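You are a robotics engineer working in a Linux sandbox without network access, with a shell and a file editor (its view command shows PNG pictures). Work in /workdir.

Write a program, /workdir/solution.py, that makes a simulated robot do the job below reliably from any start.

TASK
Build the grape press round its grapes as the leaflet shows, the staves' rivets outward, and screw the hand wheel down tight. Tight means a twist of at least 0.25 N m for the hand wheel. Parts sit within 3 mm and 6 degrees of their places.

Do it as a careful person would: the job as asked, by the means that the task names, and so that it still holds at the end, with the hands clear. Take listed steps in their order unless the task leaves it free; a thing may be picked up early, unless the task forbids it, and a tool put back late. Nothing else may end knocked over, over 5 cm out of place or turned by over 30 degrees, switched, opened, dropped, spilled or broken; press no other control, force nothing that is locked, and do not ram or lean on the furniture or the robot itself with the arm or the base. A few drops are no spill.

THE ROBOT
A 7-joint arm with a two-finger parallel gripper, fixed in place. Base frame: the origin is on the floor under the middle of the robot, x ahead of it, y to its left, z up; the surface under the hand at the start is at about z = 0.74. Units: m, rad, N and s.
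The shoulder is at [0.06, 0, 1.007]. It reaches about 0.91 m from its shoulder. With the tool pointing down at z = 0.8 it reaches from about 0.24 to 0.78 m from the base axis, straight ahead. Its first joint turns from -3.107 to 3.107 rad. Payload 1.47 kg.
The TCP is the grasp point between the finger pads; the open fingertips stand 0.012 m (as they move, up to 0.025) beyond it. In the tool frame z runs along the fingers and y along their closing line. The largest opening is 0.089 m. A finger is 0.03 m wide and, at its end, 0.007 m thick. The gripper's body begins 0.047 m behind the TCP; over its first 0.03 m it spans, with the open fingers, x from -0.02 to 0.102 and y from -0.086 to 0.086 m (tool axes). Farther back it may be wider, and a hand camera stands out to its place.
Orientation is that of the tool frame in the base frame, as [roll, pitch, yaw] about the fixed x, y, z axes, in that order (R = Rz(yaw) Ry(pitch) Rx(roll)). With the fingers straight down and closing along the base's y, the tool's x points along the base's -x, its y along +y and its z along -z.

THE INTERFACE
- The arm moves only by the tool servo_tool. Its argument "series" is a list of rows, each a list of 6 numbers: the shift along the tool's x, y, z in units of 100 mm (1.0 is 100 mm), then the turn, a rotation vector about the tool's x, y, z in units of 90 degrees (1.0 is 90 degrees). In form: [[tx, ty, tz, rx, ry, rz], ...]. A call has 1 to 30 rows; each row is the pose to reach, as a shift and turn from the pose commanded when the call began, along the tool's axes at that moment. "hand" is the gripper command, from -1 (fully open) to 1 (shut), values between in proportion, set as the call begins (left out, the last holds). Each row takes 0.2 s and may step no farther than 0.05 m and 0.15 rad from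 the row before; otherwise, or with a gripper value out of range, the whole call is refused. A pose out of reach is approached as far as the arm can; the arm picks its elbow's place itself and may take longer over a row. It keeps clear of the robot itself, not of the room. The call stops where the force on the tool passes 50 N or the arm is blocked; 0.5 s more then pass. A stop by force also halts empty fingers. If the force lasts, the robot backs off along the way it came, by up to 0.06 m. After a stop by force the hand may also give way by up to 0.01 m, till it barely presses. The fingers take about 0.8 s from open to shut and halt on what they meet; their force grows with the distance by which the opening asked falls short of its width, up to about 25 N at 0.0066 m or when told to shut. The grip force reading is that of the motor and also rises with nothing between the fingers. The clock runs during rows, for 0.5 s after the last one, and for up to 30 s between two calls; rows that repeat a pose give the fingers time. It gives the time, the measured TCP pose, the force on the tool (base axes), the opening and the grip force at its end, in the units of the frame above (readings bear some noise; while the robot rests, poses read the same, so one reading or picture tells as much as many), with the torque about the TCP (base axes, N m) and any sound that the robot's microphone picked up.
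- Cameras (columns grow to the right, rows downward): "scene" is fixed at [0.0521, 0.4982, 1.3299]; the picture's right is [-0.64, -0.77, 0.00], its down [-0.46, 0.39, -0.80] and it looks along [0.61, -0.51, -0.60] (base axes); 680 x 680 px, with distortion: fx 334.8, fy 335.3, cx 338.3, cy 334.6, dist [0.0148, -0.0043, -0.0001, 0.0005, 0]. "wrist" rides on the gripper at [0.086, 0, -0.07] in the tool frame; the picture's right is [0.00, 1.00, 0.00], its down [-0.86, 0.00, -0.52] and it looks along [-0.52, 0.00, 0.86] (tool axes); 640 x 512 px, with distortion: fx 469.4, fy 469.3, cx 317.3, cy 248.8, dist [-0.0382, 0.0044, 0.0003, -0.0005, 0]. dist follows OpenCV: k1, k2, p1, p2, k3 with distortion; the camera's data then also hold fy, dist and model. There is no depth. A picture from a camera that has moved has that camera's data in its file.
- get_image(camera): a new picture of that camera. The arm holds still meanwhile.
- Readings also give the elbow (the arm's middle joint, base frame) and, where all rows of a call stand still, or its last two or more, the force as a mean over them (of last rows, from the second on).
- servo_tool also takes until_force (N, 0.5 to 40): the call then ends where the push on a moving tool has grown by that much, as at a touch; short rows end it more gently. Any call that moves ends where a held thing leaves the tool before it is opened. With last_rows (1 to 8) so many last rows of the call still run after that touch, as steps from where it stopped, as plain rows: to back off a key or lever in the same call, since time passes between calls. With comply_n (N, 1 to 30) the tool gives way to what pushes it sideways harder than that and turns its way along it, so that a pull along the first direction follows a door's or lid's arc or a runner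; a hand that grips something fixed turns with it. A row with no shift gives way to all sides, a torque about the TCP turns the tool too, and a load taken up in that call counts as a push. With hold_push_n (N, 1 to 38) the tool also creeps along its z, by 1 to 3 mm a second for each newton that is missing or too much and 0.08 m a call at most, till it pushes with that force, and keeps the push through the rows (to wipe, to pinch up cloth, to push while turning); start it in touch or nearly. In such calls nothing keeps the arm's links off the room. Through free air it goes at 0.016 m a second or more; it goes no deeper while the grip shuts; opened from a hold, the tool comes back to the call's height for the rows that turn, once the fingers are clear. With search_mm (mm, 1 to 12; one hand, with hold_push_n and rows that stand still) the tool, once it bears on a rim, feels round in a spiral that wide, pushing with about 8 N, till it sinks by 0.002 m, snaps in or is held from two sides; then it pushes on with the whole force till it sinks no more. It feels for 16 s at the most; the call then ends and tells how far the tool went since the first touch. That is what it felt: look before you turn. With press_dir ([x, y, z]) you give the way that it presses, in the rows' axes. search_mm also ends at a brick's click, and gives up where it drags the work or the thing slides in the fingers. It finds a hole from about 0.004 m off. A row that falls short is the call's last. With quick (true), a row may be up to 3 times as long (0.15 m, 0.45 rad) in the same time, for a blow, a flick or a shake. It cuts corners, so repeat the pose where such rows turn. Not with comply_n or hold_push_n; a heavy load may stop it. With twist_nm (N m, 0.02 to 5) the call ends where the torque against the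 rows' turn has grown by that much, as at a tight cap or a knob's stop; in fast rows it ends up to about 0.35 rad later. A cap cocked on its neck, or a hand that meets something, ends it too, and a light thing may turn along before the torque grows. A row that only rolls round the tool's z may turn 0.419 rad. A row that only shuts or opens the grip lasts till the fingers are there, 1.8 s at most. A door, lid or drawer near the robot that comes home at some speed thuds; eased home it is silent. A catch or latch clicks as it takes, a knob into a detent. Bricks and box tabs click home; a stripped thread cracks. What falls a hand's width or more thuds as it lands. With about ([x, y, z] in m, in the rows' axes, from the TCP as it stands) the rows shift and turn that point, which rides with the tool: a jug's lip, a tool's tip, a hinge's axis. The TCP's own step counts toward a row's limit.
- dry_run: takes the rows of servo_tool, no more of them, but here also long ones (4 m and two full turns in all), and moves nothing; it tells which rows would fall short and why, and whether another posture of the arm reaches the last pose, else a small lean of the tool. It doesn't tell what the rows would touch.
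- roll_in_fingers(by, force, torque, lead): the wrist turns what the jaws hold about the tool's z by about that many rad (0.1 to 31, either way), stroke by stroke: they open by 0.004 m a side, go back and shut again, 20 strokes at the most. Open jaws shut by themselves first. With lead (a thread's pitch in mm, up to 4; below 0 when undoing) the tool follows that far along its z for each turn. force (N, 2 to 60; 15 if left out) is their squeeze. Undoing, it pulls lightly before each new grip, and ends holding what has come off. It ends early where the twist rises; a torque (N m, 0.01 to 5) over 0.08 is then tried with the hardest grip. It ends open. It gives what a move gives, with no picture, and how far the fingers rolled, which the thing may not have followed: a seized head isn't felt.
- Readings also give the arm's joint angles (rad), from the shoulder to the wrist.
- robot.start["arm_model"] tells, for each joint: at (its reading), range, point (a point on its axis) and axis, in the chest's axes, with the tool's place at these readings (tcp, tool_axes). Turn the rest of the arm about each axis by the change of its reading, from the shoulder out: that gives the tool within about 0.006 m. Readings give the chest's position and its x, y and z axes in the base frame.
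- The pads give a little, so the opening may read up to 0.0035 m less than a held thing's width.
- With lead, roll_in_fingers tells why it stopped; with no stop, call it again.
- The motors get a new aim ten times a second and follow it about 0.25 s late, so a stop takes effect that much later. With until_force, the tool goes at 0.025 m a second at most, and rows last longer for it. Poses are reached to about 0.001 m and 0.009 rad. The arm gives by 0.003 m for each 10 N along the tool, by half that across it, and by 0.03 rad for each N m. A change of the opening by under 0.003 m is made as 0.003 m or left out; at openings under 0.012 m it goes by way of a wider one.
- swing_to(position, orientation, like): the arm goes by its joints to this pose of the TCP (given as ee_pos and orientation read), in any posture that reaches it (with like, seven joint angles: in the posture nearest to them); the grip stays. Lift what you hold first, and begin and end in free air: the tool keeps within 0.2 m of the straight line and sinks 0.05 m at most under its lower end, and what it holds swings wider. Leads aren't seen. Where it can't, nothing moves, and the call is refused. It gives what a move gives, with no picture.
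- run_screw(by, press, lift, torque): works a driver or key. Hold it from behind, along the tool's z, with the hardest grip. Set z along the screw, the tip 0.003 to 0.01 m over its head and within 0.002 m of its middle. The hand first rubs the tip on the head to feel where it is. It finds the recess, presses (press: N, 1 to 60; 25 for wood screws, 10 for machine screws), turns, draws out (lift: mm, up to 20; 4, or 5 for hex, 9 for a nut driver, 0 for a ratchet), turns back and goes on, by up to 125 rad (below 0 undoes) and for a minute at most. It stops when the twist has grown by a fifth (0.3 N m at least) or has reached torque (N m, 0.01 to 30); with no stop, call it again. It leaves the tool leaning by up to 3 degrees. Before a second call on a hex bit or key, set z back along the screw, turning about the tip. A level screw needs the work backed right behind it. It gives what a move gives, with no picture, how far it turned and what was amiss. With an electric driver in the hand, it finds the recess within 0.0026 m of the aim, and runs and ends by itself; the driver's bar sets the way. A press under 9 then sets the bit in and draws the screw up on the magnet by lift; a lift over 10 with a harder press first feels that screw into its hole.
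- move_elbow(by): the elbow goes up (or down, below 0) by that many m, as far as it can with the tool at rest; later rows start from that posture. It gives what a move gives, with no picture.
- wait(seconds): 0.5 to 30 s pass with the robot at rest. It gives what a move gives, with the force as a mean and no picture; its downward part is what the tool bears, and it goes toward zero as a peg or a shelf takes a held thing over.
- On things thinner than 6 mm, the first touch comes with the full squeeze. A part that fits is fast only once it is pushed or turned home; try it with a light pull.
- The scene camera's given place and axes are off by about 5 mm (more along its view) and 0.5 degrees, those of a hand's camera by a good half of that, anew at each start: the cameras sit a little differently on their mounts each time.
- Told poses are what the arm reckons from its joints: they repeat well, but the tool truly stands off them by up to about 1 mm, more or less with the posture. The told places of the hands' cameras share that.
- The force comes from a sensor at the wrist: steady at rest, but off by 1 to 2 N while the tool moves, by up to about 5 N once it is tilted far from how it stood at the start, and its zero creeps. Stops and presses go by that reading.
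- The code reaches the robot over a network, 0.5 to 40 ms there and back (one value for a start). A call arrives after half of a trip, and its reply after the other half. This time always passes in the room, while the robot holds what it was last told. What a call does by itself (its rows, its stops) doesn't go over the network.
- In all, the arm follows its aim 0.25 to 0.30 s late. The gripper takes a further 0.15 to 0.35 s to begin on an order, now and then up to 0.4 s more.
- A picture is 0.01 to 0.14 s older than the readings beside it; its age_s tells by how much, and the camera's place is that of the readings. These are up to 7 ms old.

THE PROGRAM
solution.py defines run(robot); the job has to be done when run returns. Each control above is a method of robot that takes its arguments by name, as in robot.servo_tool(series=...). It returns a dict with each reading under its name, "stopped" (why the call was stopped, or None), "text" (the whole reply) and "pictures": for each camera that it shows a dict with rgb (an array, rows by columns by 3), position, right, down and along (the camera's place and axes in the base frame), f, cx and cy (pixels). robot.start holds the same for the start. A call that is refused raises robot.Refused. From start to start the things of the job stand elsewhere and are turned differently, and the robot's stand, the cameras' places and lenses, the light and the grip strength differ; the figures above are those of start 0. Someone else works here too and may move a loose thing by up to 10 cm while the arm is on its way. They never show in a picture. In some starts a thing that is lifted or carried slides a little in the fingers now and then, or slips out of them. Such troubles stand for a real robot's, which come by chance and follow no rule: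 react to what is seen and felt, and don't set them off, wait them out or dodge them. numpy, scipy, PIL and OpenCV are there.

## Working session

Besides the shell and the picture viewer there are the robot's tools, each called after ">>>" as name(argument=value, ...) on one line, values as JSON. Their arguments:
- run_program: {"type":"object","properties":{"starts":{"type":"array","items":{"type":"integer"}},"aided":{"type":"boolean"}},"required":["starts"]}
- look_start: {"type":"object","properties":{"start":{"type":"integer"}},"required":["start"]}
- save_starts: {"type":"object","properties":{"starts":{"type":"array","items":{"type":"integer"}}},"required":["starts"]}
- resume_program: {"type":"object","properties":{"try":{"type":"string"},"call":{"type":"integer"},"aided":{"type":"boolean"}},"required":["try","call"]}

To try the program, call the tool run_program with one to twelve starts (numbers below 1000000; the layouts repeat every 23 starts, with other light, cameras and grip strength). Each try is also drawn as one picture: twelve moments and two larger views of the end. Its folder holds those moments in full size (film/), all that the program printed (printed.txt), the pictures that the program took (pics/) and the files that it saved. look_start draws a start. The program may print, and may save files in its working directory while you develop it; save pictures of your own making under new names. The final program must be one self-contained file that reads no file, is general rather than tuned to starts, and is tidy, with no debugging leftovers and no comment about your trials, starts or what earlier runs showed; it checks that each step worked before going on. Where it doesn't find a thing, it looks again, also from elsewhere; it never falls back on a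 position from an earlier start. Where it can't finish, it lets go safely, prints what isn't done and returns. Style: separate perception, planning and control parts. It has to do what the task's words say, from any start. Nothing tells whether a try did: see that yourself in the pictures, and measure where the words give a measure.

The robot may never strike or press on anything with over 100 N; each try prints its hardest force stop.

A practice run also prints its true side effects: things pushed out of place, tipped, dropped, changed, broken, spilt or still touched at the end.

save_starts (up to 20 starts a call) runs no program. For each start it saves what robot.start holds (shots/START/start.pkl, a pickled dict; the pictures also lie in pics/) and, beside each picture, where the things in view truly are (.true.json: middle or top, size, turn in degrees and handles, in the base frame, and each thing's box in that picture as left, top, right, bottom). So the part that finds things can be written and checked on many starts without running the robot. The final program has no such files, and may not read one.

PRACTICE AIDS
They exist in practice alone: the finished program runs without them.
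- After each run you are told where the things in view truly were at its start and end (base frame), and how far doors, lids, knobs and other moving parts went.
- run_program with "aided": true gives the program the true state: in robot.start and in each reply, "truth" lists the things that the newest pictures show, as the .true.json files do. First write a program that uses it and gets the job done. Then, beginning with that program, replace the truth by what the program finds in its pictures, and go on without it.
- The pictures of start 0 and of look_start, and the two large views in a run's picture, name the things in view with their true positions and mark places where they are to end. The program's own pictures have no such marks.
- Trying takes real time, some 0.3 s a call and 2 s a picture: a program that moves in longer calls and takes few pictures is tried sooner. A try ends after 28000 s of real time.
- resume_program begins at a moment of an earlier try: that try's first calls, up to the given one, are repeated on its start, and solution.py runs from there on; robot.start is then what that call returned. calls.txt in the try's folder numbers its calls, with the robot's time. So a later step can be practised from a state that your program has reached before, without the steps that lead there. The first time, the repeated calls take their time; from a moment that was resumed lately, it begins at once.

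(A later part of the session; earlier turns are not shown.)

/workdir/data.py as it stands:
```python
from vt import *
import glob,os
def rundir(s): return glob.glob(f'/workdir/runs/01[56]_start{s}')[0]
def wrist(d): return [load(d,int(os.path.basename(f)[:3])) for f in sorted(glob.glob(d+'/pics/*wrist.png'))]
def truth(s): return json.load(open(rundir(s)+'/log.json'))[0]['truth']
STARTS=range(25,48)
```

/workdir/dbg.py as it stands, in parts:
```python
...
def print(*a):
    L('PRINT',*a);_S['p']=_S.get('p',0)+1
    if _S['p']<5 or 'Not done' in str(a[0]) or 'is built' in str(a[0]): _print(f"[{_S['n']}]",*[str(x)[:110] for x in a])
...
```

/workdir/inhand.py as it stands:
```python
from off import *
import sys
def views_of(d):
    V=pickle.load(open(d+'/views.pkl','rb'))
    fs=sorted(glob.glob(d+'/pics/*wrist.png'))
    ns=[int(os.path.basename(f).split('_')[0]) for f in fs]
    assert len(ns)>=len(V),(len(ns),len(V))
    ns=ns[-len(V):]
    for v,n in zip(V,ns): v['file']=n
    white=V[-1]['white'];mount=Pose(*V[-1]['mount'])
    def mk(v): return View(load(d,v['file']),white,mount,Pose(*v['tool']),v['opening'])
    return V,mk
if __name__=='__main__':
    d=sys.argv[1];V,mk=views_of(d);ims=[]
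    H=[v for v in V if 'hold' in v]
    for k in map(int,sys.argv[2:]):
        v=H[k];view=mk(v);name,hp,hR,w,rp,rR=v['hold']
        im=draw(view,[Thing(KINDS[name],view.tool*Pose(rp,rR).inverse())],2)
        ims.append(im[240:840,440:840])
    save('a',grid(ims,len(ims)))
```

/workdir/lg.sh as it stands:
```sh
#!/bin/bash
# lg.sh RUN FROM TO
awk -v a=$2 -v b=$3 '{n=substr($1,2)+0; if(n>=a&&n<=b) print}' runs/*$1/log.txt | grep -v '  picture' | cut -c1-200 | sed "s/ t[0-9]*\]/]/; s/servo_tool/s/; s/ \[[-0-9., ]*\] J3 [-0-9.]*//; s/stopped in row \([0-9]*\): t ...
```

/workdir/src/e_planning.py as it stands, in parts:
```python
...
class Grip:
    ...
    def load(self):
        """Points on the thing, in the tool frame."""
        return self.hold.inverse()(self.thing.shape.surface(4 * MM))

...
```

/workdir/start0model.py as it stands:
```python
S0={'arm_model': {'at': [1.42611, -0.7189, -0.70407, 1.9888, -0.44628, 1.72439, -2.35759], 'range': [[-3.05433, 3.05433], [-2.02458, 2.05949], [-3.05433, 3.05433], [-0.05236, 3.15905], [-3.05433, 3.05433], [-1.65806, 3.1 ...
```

View /workdir/v/a.png

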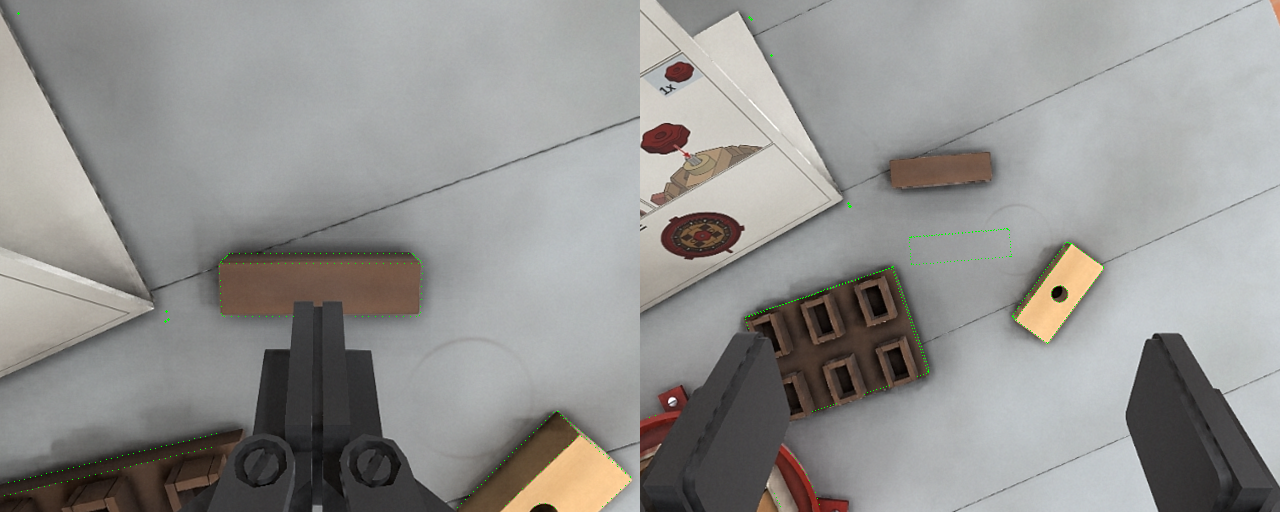

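```bash
cd /workdir && ./lg.sh 022_start75 335 364;  ./lg.sh 022_start70 335 354 | cut -c1-260; cat t9.py t_plan.py
```

```text
[335] seat_pose dark block n1 fit 0.91 d[-0.6,1.5,0.0]r[-0.0,-0.0,0.8] | truth dark block d[0.7,0.4,-0.5] yaw 91.0 tilt 0
[335] next_move dark block from (720.3,-204.1,0.0,94.5,t0.0) lean 0.00 roll 0.1 open 0 esc [0 0 0] to (659.7,-239.1,0.0,94.5,t0.0) drop 0 ASIDESLIDE
[336] s 18 {h1.0} (690.6,-195.8,262.1,-25.7,t0.1) w0.0 F [-0.2,-0.2,-0.7] 
[337] s 5 {} (720.3,-204.1,118.7,-25.2,t0.2) w0.0 F [0.1,-0.7,-0.4] 
[338] near dark block 0.84 d[-1.5,0.0,0.0]r[0.0,0.0,0.0]
[338] refine dark block (719.9,-204.4,-0.0,94.8,t0.0) fit 0.76 d[1.1,-0.3,-0.0]r[-0.0,0.0,0.3]
[338] next_move dark block from (719.9,-204.4,-0.0,94.8,t0.0) lean 0.00 roll 0.1 open 0 esc [0 0 0] to (649.9,-204.4,-0.0,94.8,t0.0) drop 0 ASIDESLIDE
[339] s 2 {h1.0} (720.3,-204.5,118.4,-25.2,t0.2) w0.0 F [0.2,-0.8,-0.6] 
[340] s 18 {uf5.0} (719.9,-204.6,40.2,-25.2,t0.3) w0.0 F [-0.2,-0.9,-0.5] 
[340] PRINT dark block: its top isn't where it was seen
[341] s 3 {h0.66} (719.8,-204.6,40.2,-25.2,t0.3) w14.7 F [-0.2,-0.8,-0.4] 
[342] s 4 {} (720.1,-203.8,99.5,-25.2,t0.4) w14.7 F [-0.1,-0.9,-0.6] 
[343] s 9 {} (606.5,-167.3,430.3,-25.2,t0.3) w14.7 F [0.2,-0.8,-0.7] 
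[344] s 5 {h0.67} (566.0,-156.6,430.4,-17.2,t23.1) w14.7 F [-0.2,-0.8,-0.4] 
[345] swing_to 0 {} (566.5,-156.3,430.2,-17.4,t22.8) w14.7 F [0.0,-0.9,-0.2] 
[346] s 4 {h-1.0} (697.3,-196.9,430.4,-17.0,t28.7) w88.9 F [0.1,-0.5,0.0] 
[347] s 4 {} (697.5,-196.9,328.0,-17.1,t28.8) w88.9 F [-0.2,-1.0,-0.3] 
[349] s 2 {} (698.0,-197.0,329.2,-17.1,t28.8) w88.9 F [0.0,-0.9,-0.4] 
[350] s 12 {h-1.0} (725.7,-200.3,329.4,37.7,t22.9) w88.9 F [0.2,-0.7,-0.9] 
[351] near dark block 0.83 d[-83.2,15.6,0.0]r[-0.0,-0.0,7.4]
[351] near dark block 0.84 d[1.5,-3.0,-0.0]r[-0.0,0.0,2.9]
[351] refine dark block (638.8,-191.1,-0.0,103.5,t0.0) fit 0.86 d[0.5,0.6,-0.0]r[-0.0,-0.0,-1.6]
[351] next_move dark block from (638.8,-191.1,-0.0,103.5,t0.0) lean 0.24 roll 1.1 open 42 to (476.3,149.9,121.5,-90.0,t0.0) drop 10 
[352] s 20 {h0.05} (632.2,-161.6,329.1,-76.4,t13.7) w42.5 F [0.4,-0.7,-0.5] 
[353] s 6 {} (631.5,-161.0,109.9,-76.4,t13.6) w42.5 F [0.2,-0.9,0.0] 
[354] near dark block 0.88 d[0.0,0.0,0.0]r[0.0,0.0,0.0]
[354] refine dark block (638.4,-190.8,-0.0,103.4,t0.0) fit 0.94 d[-0.4,0.4,-0.0]r[-0.0,-0.0,-0.1]
[354] next_move dark block from (638.4,-190.8,-0.0,103.4,t0.0) lean 0.24 roll 1.1 open 42 to (476.3,149.9,121.5,-90.0,t0.0) drop 10 
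[355] s 2 {h0.05} (631.8,-160.9,110.3,-76.9,t13.6) w42.5 F [0.1,-0.7,-0.1] 
[356] s 16 {uf5.0} (631.7,-160.8,40.1,-76.9,t13.6) w42.5 F [0.0,-0.9,-0.4] 
[357] s 3 {h1.0} (631.3,-160.6,40.2,-76.9,t14.0) w24.0 F [0.1,-0.7,-0.2] 
[358] s 5 {uf15.0} (630.8,-160.6,62.0,-76.9,t14.0) w24.0 F [-0.1,-0.6,-0.9] 
[359] s 13 {} (630.0,-159.2,273.3,-76.8,t14.0) w24.0 F [0.0,-0.5,-0.7] 
[360] s 30 {} (505.3,95.5,272.4,67.2,t4.2) w24.0 F [0.0,-0.9,-0.8] 
[361] s 10 {} (476.4,123.2,272.7,89.5,t6.6) w24.0 F [0.4,-0.9,-1.0] 
[362] hold_seen dark block d[0.5,0.3,-0.6]r[-0.1,-6.3,0.3]
[363] s 2 {} (475.6,122.9,255.3,90.4,t10.4) w24.0 F [0.2,-0.6,-1.0] 
[364] s 19 {uf5.0} (475.6,122.7,172.8,90.4,t10.4) w24.0 F [0.2,-0.9,-1.0] 
[364] lower left -0.3
[364] release d[-0.5,0.5,7.1]r[-9.8,0.0,0.3] held 0.033 drop 0.013000000000000001
[335] refine dark block (624.5,-4.0,121.5,89.0,t0.0) fit 0.94 d[-0.7,-0.8,-0.0]r[0.0,0.0,0.0]
[335] next_move dark block from (624.5,-4.0,121.5,89.0,t0.0) lean 0.00 roll 0.0 open 0 esc [0 0 0] to (625.5,-1.0,121.5,89.9,t0.0) drop 0 SLIDE
[336] s 2 {h1.0} (624.6,-3.8,239.4,-1.0,t0.4) w0.0 F [-0.1,0.5,0.2] 
[337] s 18 {uf5.0} (624.8,-3.8,169.7,-1.0,t0.4) w0.0 F [-0.6,0.5,1.2] touch18
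[338] s 8 {'hold_push_n': 8.0,'press_dir': [0.004999979166692708,0.003592600953326276,0.9999810465337442]} (625.6,-3.3,169.4,-0.6,t0.4) w0.0 F [-2.2,-1.5,7.9] [-0.07,0.13,-0.01]
[339] s 3 {} (624.8,-2.7,254.3,-0.5,t0.3) w0.0 F [0.0,0.3,0.2] 
[340] seat_pose dark block n1 fit 0.96 d[0.3,-2.2,-0.0]r[-0.0,0.0,-0.7] | truth dark block d[-0.3,-1.3,-0.5] yaw 89.0 tilt 0
[340] note_place dark block NOT IN PLACE
[341] s 2 {} (625.2,-2.2,293.3,-0.5,t0.4) w0.0 F [-0.1,0.3,0.2] 
[342] s 13 {h-1.0} (624.1,49.8,293.4,91.2,t0.4) w88.9 F [-0.1,0.4,0.2] 
[344] s 21 {h-1.0} (625.4,-42.8,293.9,-69.1,t0.0) w88.9 F [0.1,0.3,0.1] 
[345] s 4 {h-1.0} (623.8,-57.2,293.3,-92.1,t0.0) w88.9 F [-0.3,0.4,0.4] 
[346] seat_pose dark block n3 fit 0.73 d[0.2,-0.0,0.0]r[0.0,0.0,0.1] | truth dark block d[-0.0,-1.3,-0.5] yaw 89.0 tilt 0
[346] note_place dark block NOT IN PLACE
[346] next_move dark block from (626.0,-3.3,121.5,89.3,t0.0) lean 0.00 roll 0.0 open 0 esc [0 0 0] to (625.5,-1.0,121.5,89.9,t0.0) drop 0 SLIDE
[347] s 13 {h1.0} (626.3,-3.4,293.2,-0.6,t0.2) w0.0 F [0.0,0.4,0.2] 
[348] s 3 {} (625.9,-2.7,239.9,-0.7,t0.2) w0.0 F [-0.2,0.4,0.3] 
[349] refine dark block (625.8,-3.3,121.5,89.3,t0.0) fit 0.95 d[-0.2,0.0,0.0]r[-0.0,0.0,-0.0]
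[349] next_move dark block from (625.8,-3.3,121.5,89.3,t0.0) lean 0.00 roll 0.0 open 0 esc [0 0 0] to (625.5,-1.0,121.5,89.9,t0.0) drop 0 SLIDE
[350] s 2 {h1.0} (625.9,-2.9,240.1,-0.7,t0.2) w0.0 F [-0.2,0.4,0.3] 
[351] s 18 {uf5.0} (625.9,-3.8,169.6,-0.7,t0.1) w0.0 F [0.3,0.4,0.9] touch18
[352] s 8 {'hold_push_n': 8.0,'press_dir': [-0.0019999986666669333,-0.001592649731182057,0.9999967317307425]} (626.1,-3.6,169.6,-0.3,t0.1) w0.0 F [-0.5,-2.3,7.5] [-0.14,0.09,0.0
[353] s 3 {} (626.3,-2.8,254.4,-0.1,t0.2) w0.0 F [-0.2,0.4,0.2] 
[354] seat_pose dark block n1 fit 0.93 d[0.6,-1.8,-0.0]r[-0.0,0.0,-0.5] | truth dark block d[0.1,-0.8,-0.5] yaw 89.0 tilt 0
[354] next_move dark block from (538.5,-444.5,0.0,152.9,t0.0) lean 0.24 roll 0.3 open 42 to (575.5,-1.0,121.5,89.9,t0.0) drop 10 
from inhand import *
from start0model import S0
kin=Kinematics(S0)
def room_at(v):
    room=Room()
    for n,p,R,pl in v['things']:
        t=room.add(KINDS[n],Pose(p,R));t.place=Pose() if pl else None
    room.press=room.things[0];room.mark_table();return room
if __name__=='__main__':
  for run,n in (('021_start73',309),('021_start69',410),('021_start71',385)):
    V,mk=views_of('runs/'+run);v=[x for x in V if x['n']==n][0];room=room_at(v);pl=Planner(kin,room)
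    name,hp,hR,w,rp,rR=v['hold'];tool=Pose(*v['tool'])
    th=min(room.loose(BLOCK),key=lambda t:0)
    for hold in (Pose(hp,hR),Pose(rp,rR)):
        g=Grip(th,w,hold,tool);room.held=th
        goal=min((room.press.pose*p*Pose.flat(0,0,0,f) for p in STEPS[3].places for f in (0,np.pi)),key=lambda q:np.linalg.norm((q*hold).p-tool.p)+np.linalg.norm(turn_vector((q*hold).R@tool.R.T)))
        for drop in (9,10,11,12,14,18):
            m=Move(g,goal,None,True,drop*MM);out=[]
            for t in room.without():
                d=min(t.shape.distance(t.pose.inverse()(m.tool.raised(h*MM)(gripper_points(round(g.release/MM))))).min() for h in (0,10,25,45))
                if d<0.005: out.append(f'{t.kind.name} {d*1e3:.1f}')
            print(run,drop,out,pl.reaches(m.tool))
from off import *
import sys
exec(compile(open('/workdir/src/e_planning.py').read(),'e_planning','exec'))
from start0model import S0
kin=Kinematics(S0)
def room_of(s):
    white,m,known=world(s);room=Room()
    for k in known:
        if k.kind.name=='full rack':
            r=room.add(RACK,k.pose)
            for sl in RACK_SLOTS: room.add(STAVE,k.pose*sl,rack=r,slot=sl)
        else: room.things.append(k)
    room.press=room.things[0];room.mark_table();return room
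if __name__=='__main__':
  for s in map(int,sys.argv[1:]):
    room=room_of(s);pl=Planner(kin,room);t0=time.time();out=f'{s}:';at=Pose((.5,0,1.1),tool_axes(0))
    for step in STEPS:
        places=list(step.places);out+=' '+step.kind.name[:5]
        while places:
            th=min(room.loose(step.kind),key=lambda t:np.linalg.norm((t.middle-SHOULDER)[:2]));t=time.time()
            mv=pl.next_move(th,step)
            if mv is None: out+=' FAIL';break
            g=mv.grip;tag=''
            if lean_of(g.tool)>0.01: tag+=f'p{lean_of(g.tool):.2f}'
            if g.opening-g.width>0.019: tag+='skew'
            if np.any(g.escape): tag+=f'esc{np.linalg.norm(g.escape)*1e3:.0f}'
            if mv.drop: tag+=f'd{mv.drop*1e3:.0f}'
            if mv.place is None: tag+='ASIDE'
            pts=gripper_points(round(g.opening/MM));h=pl.hover(g.tool,pts,0.06)
            if h is None or pl.route(at,h,pts) is None: tag+='NOROUTE1'
            pts=np.vstack([g.load(),gripper_points(round(g.width/MM))]);h=pl.hover(mv.tool,pts,0.02,[th])
            if h is None or pl.route(g.tool.shifted(g.escape).raised(.04),h,pts,[th]) is None: tag+='NOROUTE2'
            at=h or at;th.pose=mv.goal;th.rack=None
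            if mv.place is not None: places.remove(mv.place);th.place=mv.place
            if time.time()-t>5: tag+=f'({time.time()-t:.0f}s)'
            out+=' '+tag if tag else '.'
    print(out,f'{time.time()-t0:.0f}s',flush=True)
```

```bash
cd /workdir && cat src/a_geometry.py && sed -n 60,119p src/d_kinematics.py
```

```text
"""Builds the grape press: staves, hoop, half plates, blocks, washer and hand wheel."""
from contextlib import contextmanager
from dataclasses import dataclass, replace
from functools import cached_property, lru_cache
from itertools import chain, islice, product

import cv2
import numpy as np
from scipy import ndimage
from scipy.spatial import ConvexHull
from scipy.spatial.transform import Rotation

MM = 0.001
X, Y, UP = np.eye(3)


# ======================================================================================
# Geometry
# ======================================================================================

def turn(vector):
    return Rotation.from_rotvec(vector).as_matrix()


def turn_vector(matrix):
    return Rotation.from_matrix(matrix).as_rotvec()


def wrap(angle, period=2 * np.pi):
    return (angle + period / 2) % period - period / 2


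def heading(angle):
    return np.array([np.cos(angle), np.sin(angle), 0.0])


def unit(vectors):
    return vectors / np.maximum(np.linalg.norm(vectors, axis=-1, keepdims=True), 1e-12)


class Pose:
    """A rigid transform: axes R (as columns) and origin p."""

    def __init__(self, p=(0, 0, 0), R=None):
        self.p = np.array(p, float)
        self.R = np.eye(3) if R is None else np.array(R, float)

    @staticmethod
    def flat(x, y, z, yaw=0.0):
        return Pose((x, y, z), turn(UP * yaw))

    @staticmethod
    def twist(six):
        return Pose(six[:3], turn(six[3:]))

    def __mul__(self, other):
        return Pose(self.R @ other.p + self.p, self.R @ other.R)

    def __call__(self, points):
        return np.asarray(points, float) @ self.R.T + self.p

    def inverse(self):
        return Pose(-self.R.T @ self.p, self.R.T)

    def shifted(self, shift):
        return Pose(self.p + shift, self.R)

    def raised(self, height):
        return self.shifted(UP * height)

    @property
    def yaw(self):
        return float(np.arctan2(self.R[1, 0], self.R[0, 0]))

    @property
    def tilt(self):
        return float(np.arccos(min(1.0, abs(self.R[2, 2]))))


def nudged(pose, pivot, six):
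    """The pose, shifted and turned about a pivot along the axes of the outer frame."""
    return Pose(pivot) * Pose.twist(six) * Pose(-pivot) * pose


def between(start, goal, share):
    return Pose(start.p + (goal.p - start.p) * share,
                turn(turn_vector(goal.R @ start.R.T) * share) @ start.R)


def near(pose, other, distance, angle):
    return (np.linalg.norm(pose.p - other.p) < distance
            and np.linalg.norm(turn_vector(pose.R @ other.R.T)) < angle)


def circle(radius, count=36, centre=(0, 0), phase=0.0):
    angles = phase + np.arange(count) * 2 * np.pi / count
    return np.column_stack([np.cos(angles), np.sin(angles)]) * radius + centre


def rectangle(x0, x1, y0, y1):
    return np.array([[x0, y0], [x1, y0], [x1, y1], [x0, y1]], float)


def turned(outline, angle):
    return outline @ turn(UP * angle)[:2, :2].T


def level(outline, z):
    return np.column_stack([outline, np.full(len(outline), z)])


class Solid:
    """A convex body, given by its corners."""

    def __init__(self, corners, colour=None):
        hull = ConvexHull(corners)
        _, first = np.unique(hull.equations.round(5), axis=0, return_index=True)
        self.corners = np.asarray(corners, float)[hull.vertices]
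        self.planes = hull.equations[first]
        self.colour = colour

    def distance(self, points):
        """Distance to the farthest face plane; negative inside."""
        return (self.planes[:, :3] @ np.atleast_2d(points).T + self.planes[:, 3:]).max(axis=0)

    def hides(self, points, eye, margin):
        """Whether the sight lines from eye to points cross the body, grown by margin."""
        at_eye = self.planes[:, :3] @ eye + self.planes[:, 3] - margin
        slope = (points - eye) @ self.planes[:, :3].T
        crossing = -at_eye / np.where(np.abs(slope) < 1e-12, 1e-12, slope)
        enter = np.where(slope < 0, crossing, 0.0).max(axis=1)
        leave = np.where(slope >= 0, crossing, 1.0).min(axis=1)
        return enter < np.minimum(leave, 1.0)


class Shape:
    """A thing in its own frame: coloured convex bodies, and points along its edges.

    Its measures are given in millimetres and kept in metres. What is added takes the colour
    that is set at the time, and covers what was added before when seen from above."""

    def __init__(self, colour=None):
        self.colour = colour
        self.solids = []
        self.edges = np.zeros((0, 4, 3))      # point, direction, normals of the two faces
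        self.edge_colours = np.zeros(0, object)

    def add_edge(self, a, b, normal_a, normal_b, spacing=3):
        a, b = np.array(a) * MM, np.array(b) * MM
        count = max(1, int(np.linalg.norm(b - a) / (spacing * MM)))
        rows = [[a + (b - a) * (k + 0.5) / count, unit(b - a), normal_a, normal_b]
                for k in range(count)]
        self.edges = np.concatenate([self.edges, np.array(rows, float)])
        self.edge_colours = np.append(self.edge_colours, [self.colour] * count)

    def add_rim(self, outline, z, facing=1, spacing=3):
        """The edge of a level face; the outline runs anticlockwise round the material."""
        for a, b in zip(outline, np.roll(outline, -1, axis=0)):
            self.add_edge([*a, z], [*b, z], UP * facing, unit(np.cross([*(b - a), 0], UP)), spacing)

    def add_walls(self, outline, z0, z1):
        """The two rims of an upright wall and the edges between them."""
        self.add_rim(outline, z1)
        self.add_rim(outline, z0, facing=-1)
        steps = np.roll(outline, -1, axis=0) - outline
        normals = unit(np.column_stack([steps[:, 1], -steps[:, 0], np.zeros(len(steps))]))
        for k, corner in enumerate(outline):
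            if np.cross(normals[k - 1], normals[k])[2] > 0:
                self.add_edge([*corner, z0], [*corner, z1], normals[k - 1], normals[k])

    def add_hull(self, *corners):
        self.solids.append(Solid(np.vstack(corners) * MM, self.colour))

    def add_body(self, outline, z0, z1):
        self.add_hull(level(outline, z0), level(outline, z1))

    def add_prism(self, outline, z0, z1):
        self.add_body(outline, z0, z1)
        self.add_walls(outline, z0, z1)

    def add_shape(self, other, pose):
        edges = other.edges @ pose.R.T
        edges[:, 0] += pose.p
        self.edges = np.concatenate([self.edges, edges])
        self.edge_colours = np.append(self.edge_colours, other.edge_colours)
        self.solids += [Solid(pose(solid.corners), solid.colour) for solid in other.solids]

    @cached_property
    def corners(self):
        return np.vstack([solid.corners for solid in self.solids])

    @cached_property
    def middle(self):
        return (self.corners.min(axis=0) + self.corners.max(axis=0)) / 2

    @cached_property
    def half_size(self):
        return np.ptp(self.corners, axis=0) / 2

    @cached_property
    def radius(self):
        return float(np.linalg.norm(self.corners - self.middle, axis=1).max())

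    @lru_cache(maxsize=None)
    def surface(self, spacing):
        """Points all over the bodies' faces."""
        points = []
        for solid in self.solids:
            for a, b, c in solid.corners[ConvexHull(solid.corners).simplices]:
                count = int(np.linalg.norm([b - a, c - b, a - c], axis=1).max() / spacing) + 1
                u, v = np.array(np.triu_indices(count + 1))[..., None] / count
                points.append(a + u * (b - a) + (1 - v) * (c - a))
        points = np.vstack(points)
        _, first = np.unique(np.round(points / spacing), axis=0, return_index=True)
        return np.vstack([self.corners, points[first]])

    @cached_property
    def core(self):
        """Points spread through the inside."""
        points = self.middle + self.half_size * np.random.default_rng(0).uniform(-1, 1, (20000, 3))
        return points[self.distance(points) < -1.2 * MM][:240]

    def hides(self, points, eye, margin):
        return np.any([solid.hides(points, eye, margin) for solid in self.solids], axis=0)

    def distance(self, points):
        return np.min([solid.distance(points) for solid in self.solids], axis=0)

def lean_of(tool):
    return float(np.arccos(np.clip(-tool.R[2, 2], -1, 1)))


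def roll_of(tool):
    return abs(to_polar(tool)[5])


class Kinematics:
    """The arm's joints, with the elbow kept up."""

    MOVING = [0, 1, 3, 4, 5, 6]
    SPARE_REACH = 6 * MM
    LARGEST_ROLL = 2.65
    LINK_RADIUS = 65 * MM

    def __init__(self, start):
        model = start["arm_model"]
        chest = Pose(start["chest position"], np.array(start["chest axes"]).T)
        self.zero = np.array(model["at"])
        self.points = chest(model["point"])
        self.axes = unit(np.array(model["axis"]) @ chest.R.T)
        self.tool = chest * Pose(model["tcp"], np.array(model["tool_axes"]).T)
        self.low, self.high = (np.array(model["range"]) + (0.1, -0.1)).T

    def forward(self, joints):
        """The tool's pose, and a point on each joint's axis with that axis."""
        link, points, axes = Pose(), [], []
        turns = turn(self.axes * (joints - self.zero)[:, None])
        for point, axis, rotation in zip(self.points, self.axes, turns):
            points.append(link(point))
            axes.append(link.R @ axis)
            link = link * Pose(point - rotation @ point, rotation)
        return link * self.tool, np.array(points), np.array(axes)

    def links(self, joints):
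        """Middles of balls that fill the wrist and the forearm."""
        tool, points, axes = self.forward(joints)
        wrist = tool([(0, 0, -0.17), (0, 0, -0.21), (0, 0, -0.25)])
        return np.vstack([wrist, points[5] - np.outer(np.arange(0, 0.3, 0.04), axes[4])])

    def solve(self, pose):
        """Joint angles that reach the pose with a little to spare, or None."""
        polar = to_polar(pose)
        if abs(polar[5]) > self.LARGEST_ROLL:
            return None
        goal = pose.shifted(heading(polar[0]) * self.SPARE_REACH)
        joints = np.array([polar[0], 0.3, 0.0, 1.5, 0.0, 1.0, -polar[5]])
        weights = np.array([1, 1, 1, 0.3, 0.3, 0.3])
        for _ in range(25):
            tool, points, axes = self.forward(joints)
            error = np.r_[goal.p - tool.p, turn_vector(goal.R @ tool.R.T)] * weights
            if np.linalg.norm(error) < 0.5 * MM:
                return joints
            jacobian = (np.hstack([np.cross(axes, tool.p - points), axes])[self.MOVING] * weights).T
            change = jacobian.T @ np.linalg.solve(jacobian @ jacobian.T + 1e-4 * np.eye(6), error)
            joints[self.MOVING] += change * min(1.0, 0.4 / np.abs(change).max())
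            joints = np.clip(joints, self.low, self.high)
        return None
```

```bash
cd /workdir && cat off.py inhand.py ed.py build.sh x_drop.py | cut -c1-220
```

```text
from data import *
import time,pickle
for f in ('a_geometry','b_parts','c_perception','d_kinematics','e_planning'): exec(compile(open(f'/workdir/src/{f}.py').read(),f,'exec'))
def mkview(p,white,mount=Pose(),opening=0.0887):
    told=Pose(p['position'],turn(turn_vector(np.column_stack([p['right'],p['down'],p['along']]))))
    return View(p,white,mount,told*Pose(CAMERA_MOUNT.p,turn(turn_vector(CAMERA_MOUNT.R))).inverse(),opening)
def draw(view,things,zoom=1,mask=False):
    im=np.ascontiguousarray(np.clip(view.rgb*150,0,255).astype(np.uint8))
    if zoom!=1: im=cv2.resize(im,None,fx=zoom,fy=zoom,interpolation=cv2.INTER_CUBIC)
    for t in things:
        if len(t.shape.edges):
            P=t.pose(t.shape.edges[:,0]);P=P[view.shows(P,things)]
        else: P=t.pose(t.shape.corners)
        for u in (view.project(P)+.5)*zoom-.5: cv2.circle(im,tuple(np.clip(u,-9,9999).round().astype(int).tolist()),1 if zoom>1 or not len(t.shape.edges) else 0,(0,255,0),-1)
    return im
def fmt(p): return f'({p.p[0]*1000:.1f},{p.p[1]*1000:.1f},{(p.p[2]-TABLE)*1000:.1f},{np.degrees(p.yaw):.1f})'
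KINDS={k.name:k for k in list(globals().values()) if isinstance(k,Kind)};FULL_RACK=KINDS['full rack']=Kind('full rack',rack_shape(RACK_SLOTS),1,colours=['dark wood','oak'])
def world(s):
    white,mp,mR,K=pickle.load(open(f'/workdir/v/world{s}.pkl','rb'))
    return white,Pose(mp,mR),[Thing(KINDS[n],Pose(p,R)) for n,p,R in K]
from off import *
import sys
def views_of(d):
    V=pickle.load(open(d+'/views.pkl','rb'))
    fs=sorted(glob.glob(d+'/pics/*wrist.png'))
    ns=[int(os.path.basename(f).split('_')[0]) for f in fs]
    assert len(ns)>=len(V),(len(ns),len(V))
    ns=ns[-len(V):]
    for v,n in zip(V,ns): v['file']=n
    white=V[-1]['white'];mount=Pose(*V[-1]['mount'])
    def mk(v): return View(load(d,v['file']),white,mount,Pose(*v['tool']),v['opening'])
    return V,mk
if __name__=='__main__':
    d=sys.argv[1];V,mk=views_of(d);ims=[]
    H=[v for v in V if 'hold' in v]
    for k in map(int,sys.argv[2:]):
        v=H[k];view=mk(v);name,hp,hR,w,rp,rR=v['hold']
        im=draw(view,[Thing(KINDS[name],view.tool*Pose(rp,rR).inverse())],2)
        ims.append(im[240:840,440:840])
    save('a',grid(ims,len(ims)))
def sub(f,a,b):
    f=[x for x in __import__('glob').glob(f'/workdir/src/{f}*')+[f]][0]
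    s=open(f).read(); assert s.count(a)==1,(f,s.count(a),a); open(f,'w').write(s.replace(a,b))
def cut(f,a,b,new=''):
    f=[x for x in __import__('glob').glob(f'/workdir/src/{f}*')+[f]][0]
    s=open(f).read(); i=s.index(a); j=s.index(b,i) if b else len(s); open(f,'w').write(s[:i]+new+s[j:])
#!/bin/bash
cd /workdir; cat src/[a-h]_*.py > final.py
if [ "$1" = final ]; then cp final.py solution.py; else cat final.py dbg.py $1 > solution.py; fi
python3 -m py_compile solution.py && wc -l final.py

# ---- test harness: lets go of parts on purpose, at random moments of a carry
def _inject(chances,limit=1):
    rng=np.random.default_rng(int(abs(_S['seed'])*1e6)%2**31);count={}
    travel=Arm.travel
    def tr(self,poses,opening=None):
        held=_S['room'].held
        if self.holding and held and len(poses)>3 and count.get(held.kind.name,0)<limit*(3 if held.kind is STAVE else 1) and rng.random()<chances.get(held.kind.name,0)*len(poses)/25:
            count[held.kind.name]=count.get(held.kind.name,0)+1
            k=rng.integers(1,len(poses));self.follow(poses[:k]);self.holding=False
            self.follow((poses[k:]+poses[-1:]*3)[:3],self.opening+0.012)
            L('INJECTED DROP',held.kind.name,F(self.pose));raise Setback('injected drop')
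        return travel(self,poses,opening)
    Arm.travel=tr
_run=run
def run(robot):
    _S['seed']=sum(robot.start['joint angles'])+float(robot.start['pictures']['wrist']['f'])
    _inject(CHANCES);_run(robot)
```

```bash
cd /workdir && cat > acc.py <<'E'
import pickle,glob,sys,numpy as np
for d in sorted(sum((glob.glob(f'runs/{r}*') for r in sys.argv[1:]),[])):
    V=pickle.load(open(d+'/views.pkl','rb'))
    T=[v['truth'] for v in V if v['truth'] and len(v['truth'])>=16]
    if not T: continue
    T=T[-1];est=V[-1]['things'][0][1]
    S=np.array([t['centre'] for t in T if 'stave' in t['name']]);c=S.mean(0)
    r=np.linalg.norm((S-c)[:,:2],axis=1)*1e3
    out=f"{d[5:]} est-c {((est-c)[:2]*1e3).round(1)} stave r {r.min():.1f}..{r.max():.1f} z {np.ptp(S[:,2])*1e3:.0f} tilt {max(t['tilt'] for t in T if 'stave' in t['name'])}"
    for t in T:
        if 'stave' in t['name']: continue
        p=(np.array(t['centre'])-c)[:2]*1e3
        if 'plate' in t['name']: p[1]-=np.sign(p[1])*30.4
        if 'block' in t['name']: p[0]-=np.sign(p[0])*25
        out+=f" | {t['name'][-5:]} {p.round(1)} {t['yaw']:.0f}"
    print(out)
E
python3 acc.py 018 019 021 022; grep -h "seat_pose half" runs/022_start70/log.txt | cut -c1-170; python3 - <<'E'
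import pickle
V=pickle.load(open('/workdir/runs/022_start70/views.pkl','rb'));print(V[-1]['truth'][-2:])
E
```

```text
018_start49 est-c [-0.1 -0.3] stave r 69.0..70.3 z 0 tilt 1 |  hoop [1. 1.] -90 | plate [ 1.  -0.4] 90 | block [-0. -5.] -89 | plate [-0.   0.4] -90
018_start50 est-c [-1.   0.4] stave r 68.8..70.1 z 0 tilt 0 |  hoop [0.7 0.1] 90 | plate [-0.3  0.7] 90 | block [1.7 5.1] 94 | plate [-0.3  0.5] -90
018_start51 est-c [-0.4 -0.3] stave r 68.9..70.0 z 0 tilt 0 |  hoop [ 0.9 -0. ] -92 | plate [0.9 0.6] 90 | block [-1.1  6. ] 91 | plate [ 0.9 -0.6] -90
019_start52 est-c [-0.7  0.6] stave r 68.8..70.0 z 0 tilt 1 |  hoop [ 0.  -2.2] -89 | plate [1.  0.2] -90 | block [1.  0.8] 90 | plate [-1.  -0.6] 90
019_start53 est-c [-0.4  0.2] stave r 68.7..70.1 z 0 tilt 1 |  hoop [-0.1  0.9] 91 | plate [0.9 0.3] -90 | block [-0.1  1.9] -90 | plate [ 0.9 -0.5] 90
019_start54 est-c [ 0.8 -0.8] stave r 68.2..70.0 z 0 tilt 1 |  hoop [ 0.  -0.2] 89 | plate [ 0.  -0.6] 92 | block [-130.  -187.2] -96 | plate [0.  0.4] 91
019_start56 est-c [ 1.2 -0.3] stave r 69.0..70.3 z 0 tilt 1 |  hoop [-1. -1.] -91 | plate [1.  0.6] 90 | block [0. 1.] -90 | plate [1.  0.4] -90
019_start57 est-c [ 0.2 -0.8] stave r 69.0..70.0 z 0 tilt 1 |  hoop [1.  0.6] 90 | plate [ 1.  -0.8] 89 | block [ 0.  -0.4] -90 | plate [-1. -1.] -90
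019_start58 est-c [0.3 0.2] stave r 68.8..70.1 z 0 tilt 0 |  hoop [-0.1  0.7] 90 | plate [-0.1 -1.9] -91 | block [ -12.1 -418.2] -85 | plate [-1.1  4.1] -90
019_start59 est-c [-1.2 -0.1] stave r 69.1..70.3 z 0 tilt 0 |  hoop [-0.2 -0.3] 90 | plate [-0.2 -0.9] -89 | block [  94.8 -386.3] 43 | plate [-3.2  2.3] 95
019_start60 est-c [1.5 1. ] stave r 68.9..70.1 z 0 tilt 1 |  hoop [-0.1 -0.1] 90 | plate [-0.1 -0.5] 89 | block [-0.1  1.9] 90 | plate [ 2.9 -0.7] -90
021_start68 est-c [ 0.2 -0.2] stave r 68.3..69.8 z 0 tilt 1 |  hoop [0.9 0.8] 90 | plate [-168.1  -85.8] 2 | block [  -6.1 -490.2] -39 | plate [ -42.1 -291.8] -83
021_start69 est-c [-0.4 -0.3] stave r 68.7..70.3 z 0 tilt 0 |  hoop [-2.   0.7] 90 | plate [3.  1.3] 90 | block [0.  1.7] -90 | plate [3.  1.1] -88
021_start70 est-c [ 0.3 -1.1] stave r 69.0..69.8 z 0 tilt 0 |  hoop [0.  0.8] -90 | plate [1.  0.2] -90 | block [-1.  -3.2] 90 | plate [1.  0.4] 88
021_start71 est-c [ 0.2 -0.2] stave r 69.2..69.8 z 0 tilt 1 |  hoop [0.2 1.7] -91 | plate [-0.8  0.1] -90 | block [ 0.2 -0.3] 89 | plate [1.2 0.3] 91
021_start72 est-c [0.3 0.3] stave r 69.0..69.8 z 0 tilt 1 |  hoop [ 0.8 -1. ] -91 | plate [-148.2  -27.6] 134 | block [-174.2 -282. ] -122 | plate [ -93.2 -244.6] 175
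021_start73 est-c [0.6 0.9] stave r 68.9..69.9 z 0 tilt 0 |  hoop [ 0.1 -0.1] 90 | plate [ 0.1 -0.5] 90 | block [1.1 0.9] 90 | plate [1.1 0.3] -89
022_start68 est-c [0.1 0.1] stave r 69.0..70.3 z 0 tilt 1 |  hoop [0. 1.] 89 | plate [ 1.  -0.4] 89 | block [ 1. -1.] -90 | plate [ 1.  -0.6] -90
022_start69 est-c [-0.3 -0.2] stave r 69.1..69.9 z 0 tilt 0 |  hoop [0.1 0.7] 89 | plate [1.1 0.3] 88 | block [0.1 1.7] -90 | plate [0.1 1.1] -90
022_start70 est-c [ 0.5 -1.3] stave r 68.9..70.1 z 0 tilt 0 |  hoop [0.1 1.7] -91 | plate [ 3.1 -0.9] -90 | block [ 2.1 -1.3] 89 | plate [2.1 0.4] 90
022_start72 est-c [0.4 0.2] stave r 68.8..69.8 z 0 tilt 1 |  hoop [1.7 0.8] -92 | plate [-0.3  0.4] 90 | block [-0.3 -2.2] -90 | plate [-0.3  0.2] -90
022_start74 est-c [-0.2 -0.2] stave r 68.9..69.9 z 0 tilt 0 |  hoop [0.9 0.1] -92 | plate [0.9 0.7] 90 | block [0.9 2.1] 90 | plate [-0.1  0.5] -90
022_start75 est-c [ 1.3 -0.3] stave r 69.1..70.2 z 0 tilt 1 |  hoop [1.1 0.8] -89 | plate [ 1.1 -0.6] 90 | block [0.1 0.8] 91 | plate [ 1.1 -0.8] -90
022_start76 est-c [-0.2 -0. ] stave r 68.7..70.1 z 0 tilt 0 |  hoop [-0.9  0.7] 90 | plate [1.1 0.1] -90 | block [ 0.1 -1.3] 90 | plate [0.1 0.3] 90
022_start78 est-c [0.4 0.6] stave r 68.2..69.8 z 0 tilt 2 |  hoop [-0.2  0.8] 90 | plate [0.8 0.2] -90 | block [0.8 0.8] 90 | plate [0.8 0.4] 90
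[266 t509] seat_pose half plate n1 fit 0.79 d[0.8, 0.1, 0.0]r[-0.0, 0.0, -0.0] | truth half plate d[-0.7, -0.3, 0.0] yaw -90.0 tilt 0 0.0s
[310 t594] seat_pose half plate n1 fit 0.89 d[0.7, -0.4, 0.0]r[0.0, -0.0, -0.5] | truth half plate d[0.3, -2.0, 0.0] yaw 89.0 tilt 0 0.0s
[310 t594] seat_pose half plate n1 fit 0.81 d[0.6, -1.8, 0.0]r[-0.0, 0.0, -0.0] | truth half plate d[-0.1, -2.1, 0.0] yaw -90.0 tilt 0 0.0s
[{'name': 'dark block', 'centre': [0.627, -0.001, 0.874], 'size': [0.088, 0.024, 0.024], 'yaw': 89.0, 'tilt': 0, 'foot_top_z': [0.862, 0.886]}, {'name': 'half plate', 'centre': [0.602, 0.031, 0.864], 'size': [0.058, 0.119, 0.037], 'yaw': 90.0, 'tilt': 0, 'foot_top_z': [0.846, 0.883]}]
```

```bash
cd /workdir && python3 - <<'E'
import pickle,glob,numpy as np
for d in sorted(glob.glob('runs/022_*')):
    V=pickle.load(open(d+'/views.pkl','rb'));last=None;print(d[5:])
    for v in V:
        T=v['truth'] or []
        S=[t['centre'] for t in T if 'stave' in t['name']]
        if len(T)<16: continue
        c=np.mean(S,0)
        k=sorted((t['name'][-5:],int(round(t['centre'][0]*1e3)),int(round(t['centre'][1]*1e3)),int(t['yaw'])) for t in T if 'stave' not in t['name'] and np.linalg.norm(np.array(t['centre'])[:2]-c[:2])<0.04 and t['centre'][2]<0.876)
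        if len(k)>=3 and k!=last: print('  ',v['n'],' '.join(f'{a}({x},{y},{w})' for a,x,y,w in k));last=k
E
./lg.sh 022_start70 420 462 | grep -v -E "near|refine" | cut -c1-170
```

```text
022_start68
   267  hoop(550,1,89) plate(551,-31,-90) plate(551,30,89)
   299  hoop(550,1,89) block(526,-1,-90) plate(551,-31,-90) plate(551,30,89)
022_start69
   276  hoop(550,51,89) plate(550,21,-90) plate(551,81,88)
   309  hoop(550,51,89) block(575,52,-90) plate(550,21,-90) plate(551,81,88)
022_start70
   310  hoop(600,2,-91) plate(601,31,89) plate(602,-31,-90)
   325  hoop(600,2,-91) block(625,-2,89) plate(601,31,89) plate(602,-31,-90)
   340  hoop(600,2,-91) block(626,-2,89) plate(602,31,90) plate(603,-31,-90)
   354  hoop(600,2,-91) block(627,-1,89) plate(602,31,90) plate(603,-31,-90)
022_start72
   271  hoop(502,-49,-92) plate(500,-80,-90) plate(500,-19,90)
   287  hoop(502,-49,-92) block(475,-52,-90) plate(500,-80,-90) plate(500,-19,90)
022_start74
   273  hoop(601,50,-92) plate(600,20,-90) plate(601,81,90)
   290  hoop(601,50,-92) block(575,52,90) plate(600,20,-90) plate(601,81,90)
   350  hoop(601,50,-92) block(576,52,90) plate(600,20,-90) plate(601,81,90)
022_start75
   320  hoop(451,151,-89) plate(451,119,-90) plate(451,180,90)
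   335  hoop(451,151,-89) block(425,151,91) plate(451,119,-90) plate(451,180,90)
   382  hoop(451,151,-89) block(425,151,91) plate(451,119,-90) plate(451,181,90)
   421  hoop(451,151,-89) block(425,151,91) plate(451,119,-90) plate(451,180,90)
022_start76
   268  hoop(549,1,90) plate(550,31,90) plate(551,-30,-90)
   283  hoop(549,1,90) block(575,-1,90) plate(550,31,90) plate(551,-30,-90)
022_start78
   271  hoop(600,1,90) plate(601,-30,-90) plate(601,31,90)
   302  hoop(600,1,90) block(626,1,90) plate(601,-30,-90) plate(601,31,90)
[420] s 9 {} (507.6,245.3,96.0,30.4,t0.1) w70.0 F [-0.1,0.6,0.4] 
[421] next_move hand wheel from (507.9,244.3,-0.0,29.8,t0.0) lean 0.00 roll 0.0 open 70 to (600.5,-1.0,182.5,-0.1,t0.0) drop 0 
[422] s 2 {h-0.58} (508.0,244.4,95.5,29.8,t0.1) w70.0 F [-0.3,0.4,0.4] 
[423] s 16 {uf5.0} (507.4,243.5,24.8,29.8,t0.1) w70.0 F [0.0,0.6,0.6] 
[424] s 3 {h1.0} (507.4,243.8,25.1,29.6,t0.1) w51.9 F [0.5,0.7,0.6] 
[425] s 5 {uf15.0} (507.1,244.0,47.4,29.6,t0.1) w51.9 F [-0.2,0.4,-1.4] 
[426] s 12 {} (507.9,244.5,249.9,29.6,t0.3) w51.9 F [-0.1,0.6,-1.2] 
[427] s 16 {} (599.8,-1.6,249.7,-0.3,t0.1) w51.9 F [-0.2,0.7,-1.4] 
[428] hold_seen hand wheel d[-0.6,1.0,-0.3]r[0.1,0.2,0.2]
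[429] s 2 {} (599.9,-0.5,235.4,-0.3,t0.1) w51.9 F [-0.2,0.4,-1.0] 
[430] s 9 {uf5.0} (599.4,0.1,220.3,-0.3,t0.2) w51.9 F [-1.2,0.6,-0.8] touch6
[430] lower left 13.0
[431] roll_in_fingers 0 {'by': 12.57,'lead': 2,'torque': 0.4,'force': 20} (599.0,-0.1,218.7,-0.2,t0.9) w65.1 F [-0.2,0.5,0.7] 
[432] roll_in_fingers 0 {'by': 12.57,'lead': 2,'torque': 0.4,'force': 20} (600.4,-0.5,215.5,-0.1,t1.2) w64.9 F [-0.1,0.6,0.7] 
[433] roll_in_fingers 0 {'by': 12.57,'lead': 2,'torque': 0.4,'force': 20} (600.8,-0.3,214.0,-0.4,t1.2) w64.0 F [-0.2,0.4,0.6] 
[434] roll_in_fingers 0 {'by': 12.57,'lead': 2,'torque': 0.4,'force': 20} (600.4,-0.3,213.0,37.0,t1.1) w64.0 F [-0.1,0.4,0.7] the twist at the wrist rose to th
[435] s 3 {h1.0} (600.4,-0.3,213.0,37.1,t1.0) w50.4 F [0.2,0.6,0.6] 
[436] s 2 {} (600.4,-0.3,213.0,37.1,t1.0) w50.4 F [-0.6,0.3,0.9] 
[437] s 2 {} (600.4,-0.3,213.1,37.1,t0.9) w50.4 F [0.5,0.3,0.7] 
[438] s 2 {} (600.4,-0.3,213.1,36.9,t0.9) w50.4 F [0.3,0.1,0.7] 
[439] s 3 {h-0.49} (600.4,-0.3,213.0,36.4,t0.9) w66.0 F [-0.1,0.4,0.6] 
[440] roll_in_fingers 0 {'by': -3.14,'lead': -2,'force': 20} (600.0,-0.7,214.4,36.2,t1.2) w64.0 F [-0.3,0.6,0.8] 
[441] roll_in_fingers 0 {'by': 12.57,'lead': 2,'torque': 0.4,'force': 20} (600.4,-0.2,214.0,-82.3,t0.9) w64.0 F [-0.3,0.6,0.9] the twist at the wrist rose to 
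[442] s 3 {h1.0} (600.4,-0.2,214.0,-82.3,t0.9) w50.4 F [0.5,0.7,1.1] 
[443] s 2 {} (600.4,-0.2,214.0,-82.2,t0.9) w50.4 F [-1.1,0.9,2.4] 
[444] s 2 {} (600.4,-0.2,214.0,-82.3,t0.9) w50.4 F [-1.5,0.4,0.9] 
[445] s 2 {} (600.4,-0.3,214.1,-82.4,t0.9) w50.4 F [-2.0,0.0,2.5] 
[446] s 2 {} (600.4,-0.3,214.0,-82.7,t0.9) w50.4 F [-2.0,-0.1,1.7] 
[447] s 3 {h-0.49} (600.4,-0.3,214.0,-83.2,t0.9) w66.0 F [-0.3,0.6,0.8] 
[448] roll_in_fingers 0 {'by': -3.14,'lead': -2,'force': 20} (600.6,-0.0,215.1,97.3,t1.4) w64.0 F [-0.3,0.6,0.7] 
[449] roll_in_fingers 0 {'by': 12.57,'lead': 2,'torque': 0.4,'force': 20} (599.6,-0.0,214.2,-19.9,t1.4) w64.0 F [-0.2,0.6,0.9] the twist at the wrist rose to 
[450] s 3 {h1.0} (599.6,0.1,214.2,-19.9,t1.4) w50.4 F [0.2,0.6,0.8] 
[451] s 2 {} (599.5,0.1,214.2,-20.1,t1.4) w50.4 F [-0.2,0.6,0.9] 
[452] s 2 {} (599.5,0.1,214.2,-20.2,t1.4) w49.9 F [0.0,0.4,0.9] 
[453] s 2 {} (599.5,0.1,214.3,-20.4,t1.4) w49.9 F [-0.8,0.9,1.4] 
[454] s 2 {} (599.4,0.2,214.3,-20.8,t1.4) w50.4 F [0.1,0.3,0.8] 
[455] s 2 {} (599.4,0.2,214.3,-20.9,t1.3) w50.4 F [-0.1,0.4,0.9] 
[456] s 2 {} (599.4,0.2,214.3,-21.1,t1.4) w50.4 F [-1.1,0.8,1.3] 
[457] s 3 {h-0.49} (599.4,0.2,214.2,-21.6,t1.4) w66.0 F [-0.4,0.5,0.8] 
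[458] s 3 {} (599.0,-0.7,304.9,-22.0,t1.4) w66.0 F [-0.3,0.6,0.9] 
[459] seat_pose hand wheel n1 fit 0.68 d[-1.2,0.4,-0.0]r[-0.0,-0.0,-4.7] | truth dark block d[-27.7,0.4,60.5] yaw 89.0 tilt 0
[460] s 4 {} (599.4,-0.4,430.0,-22.1,t1.4) w66.0 F [-0.6,0.7,0.9] 
[461] s 7 {h-0.49} (590.2,-0.8,429.4,0.2,t22.8) w66.0 F [0.9,-0.3,0.2] 
[462] swing_to 0 {} (589.9,-0.8,430.4,0.1,t22.8) w66.0 F [0.7,-0.1,0.2] 
[462] PRINT The press is built and tight.
```

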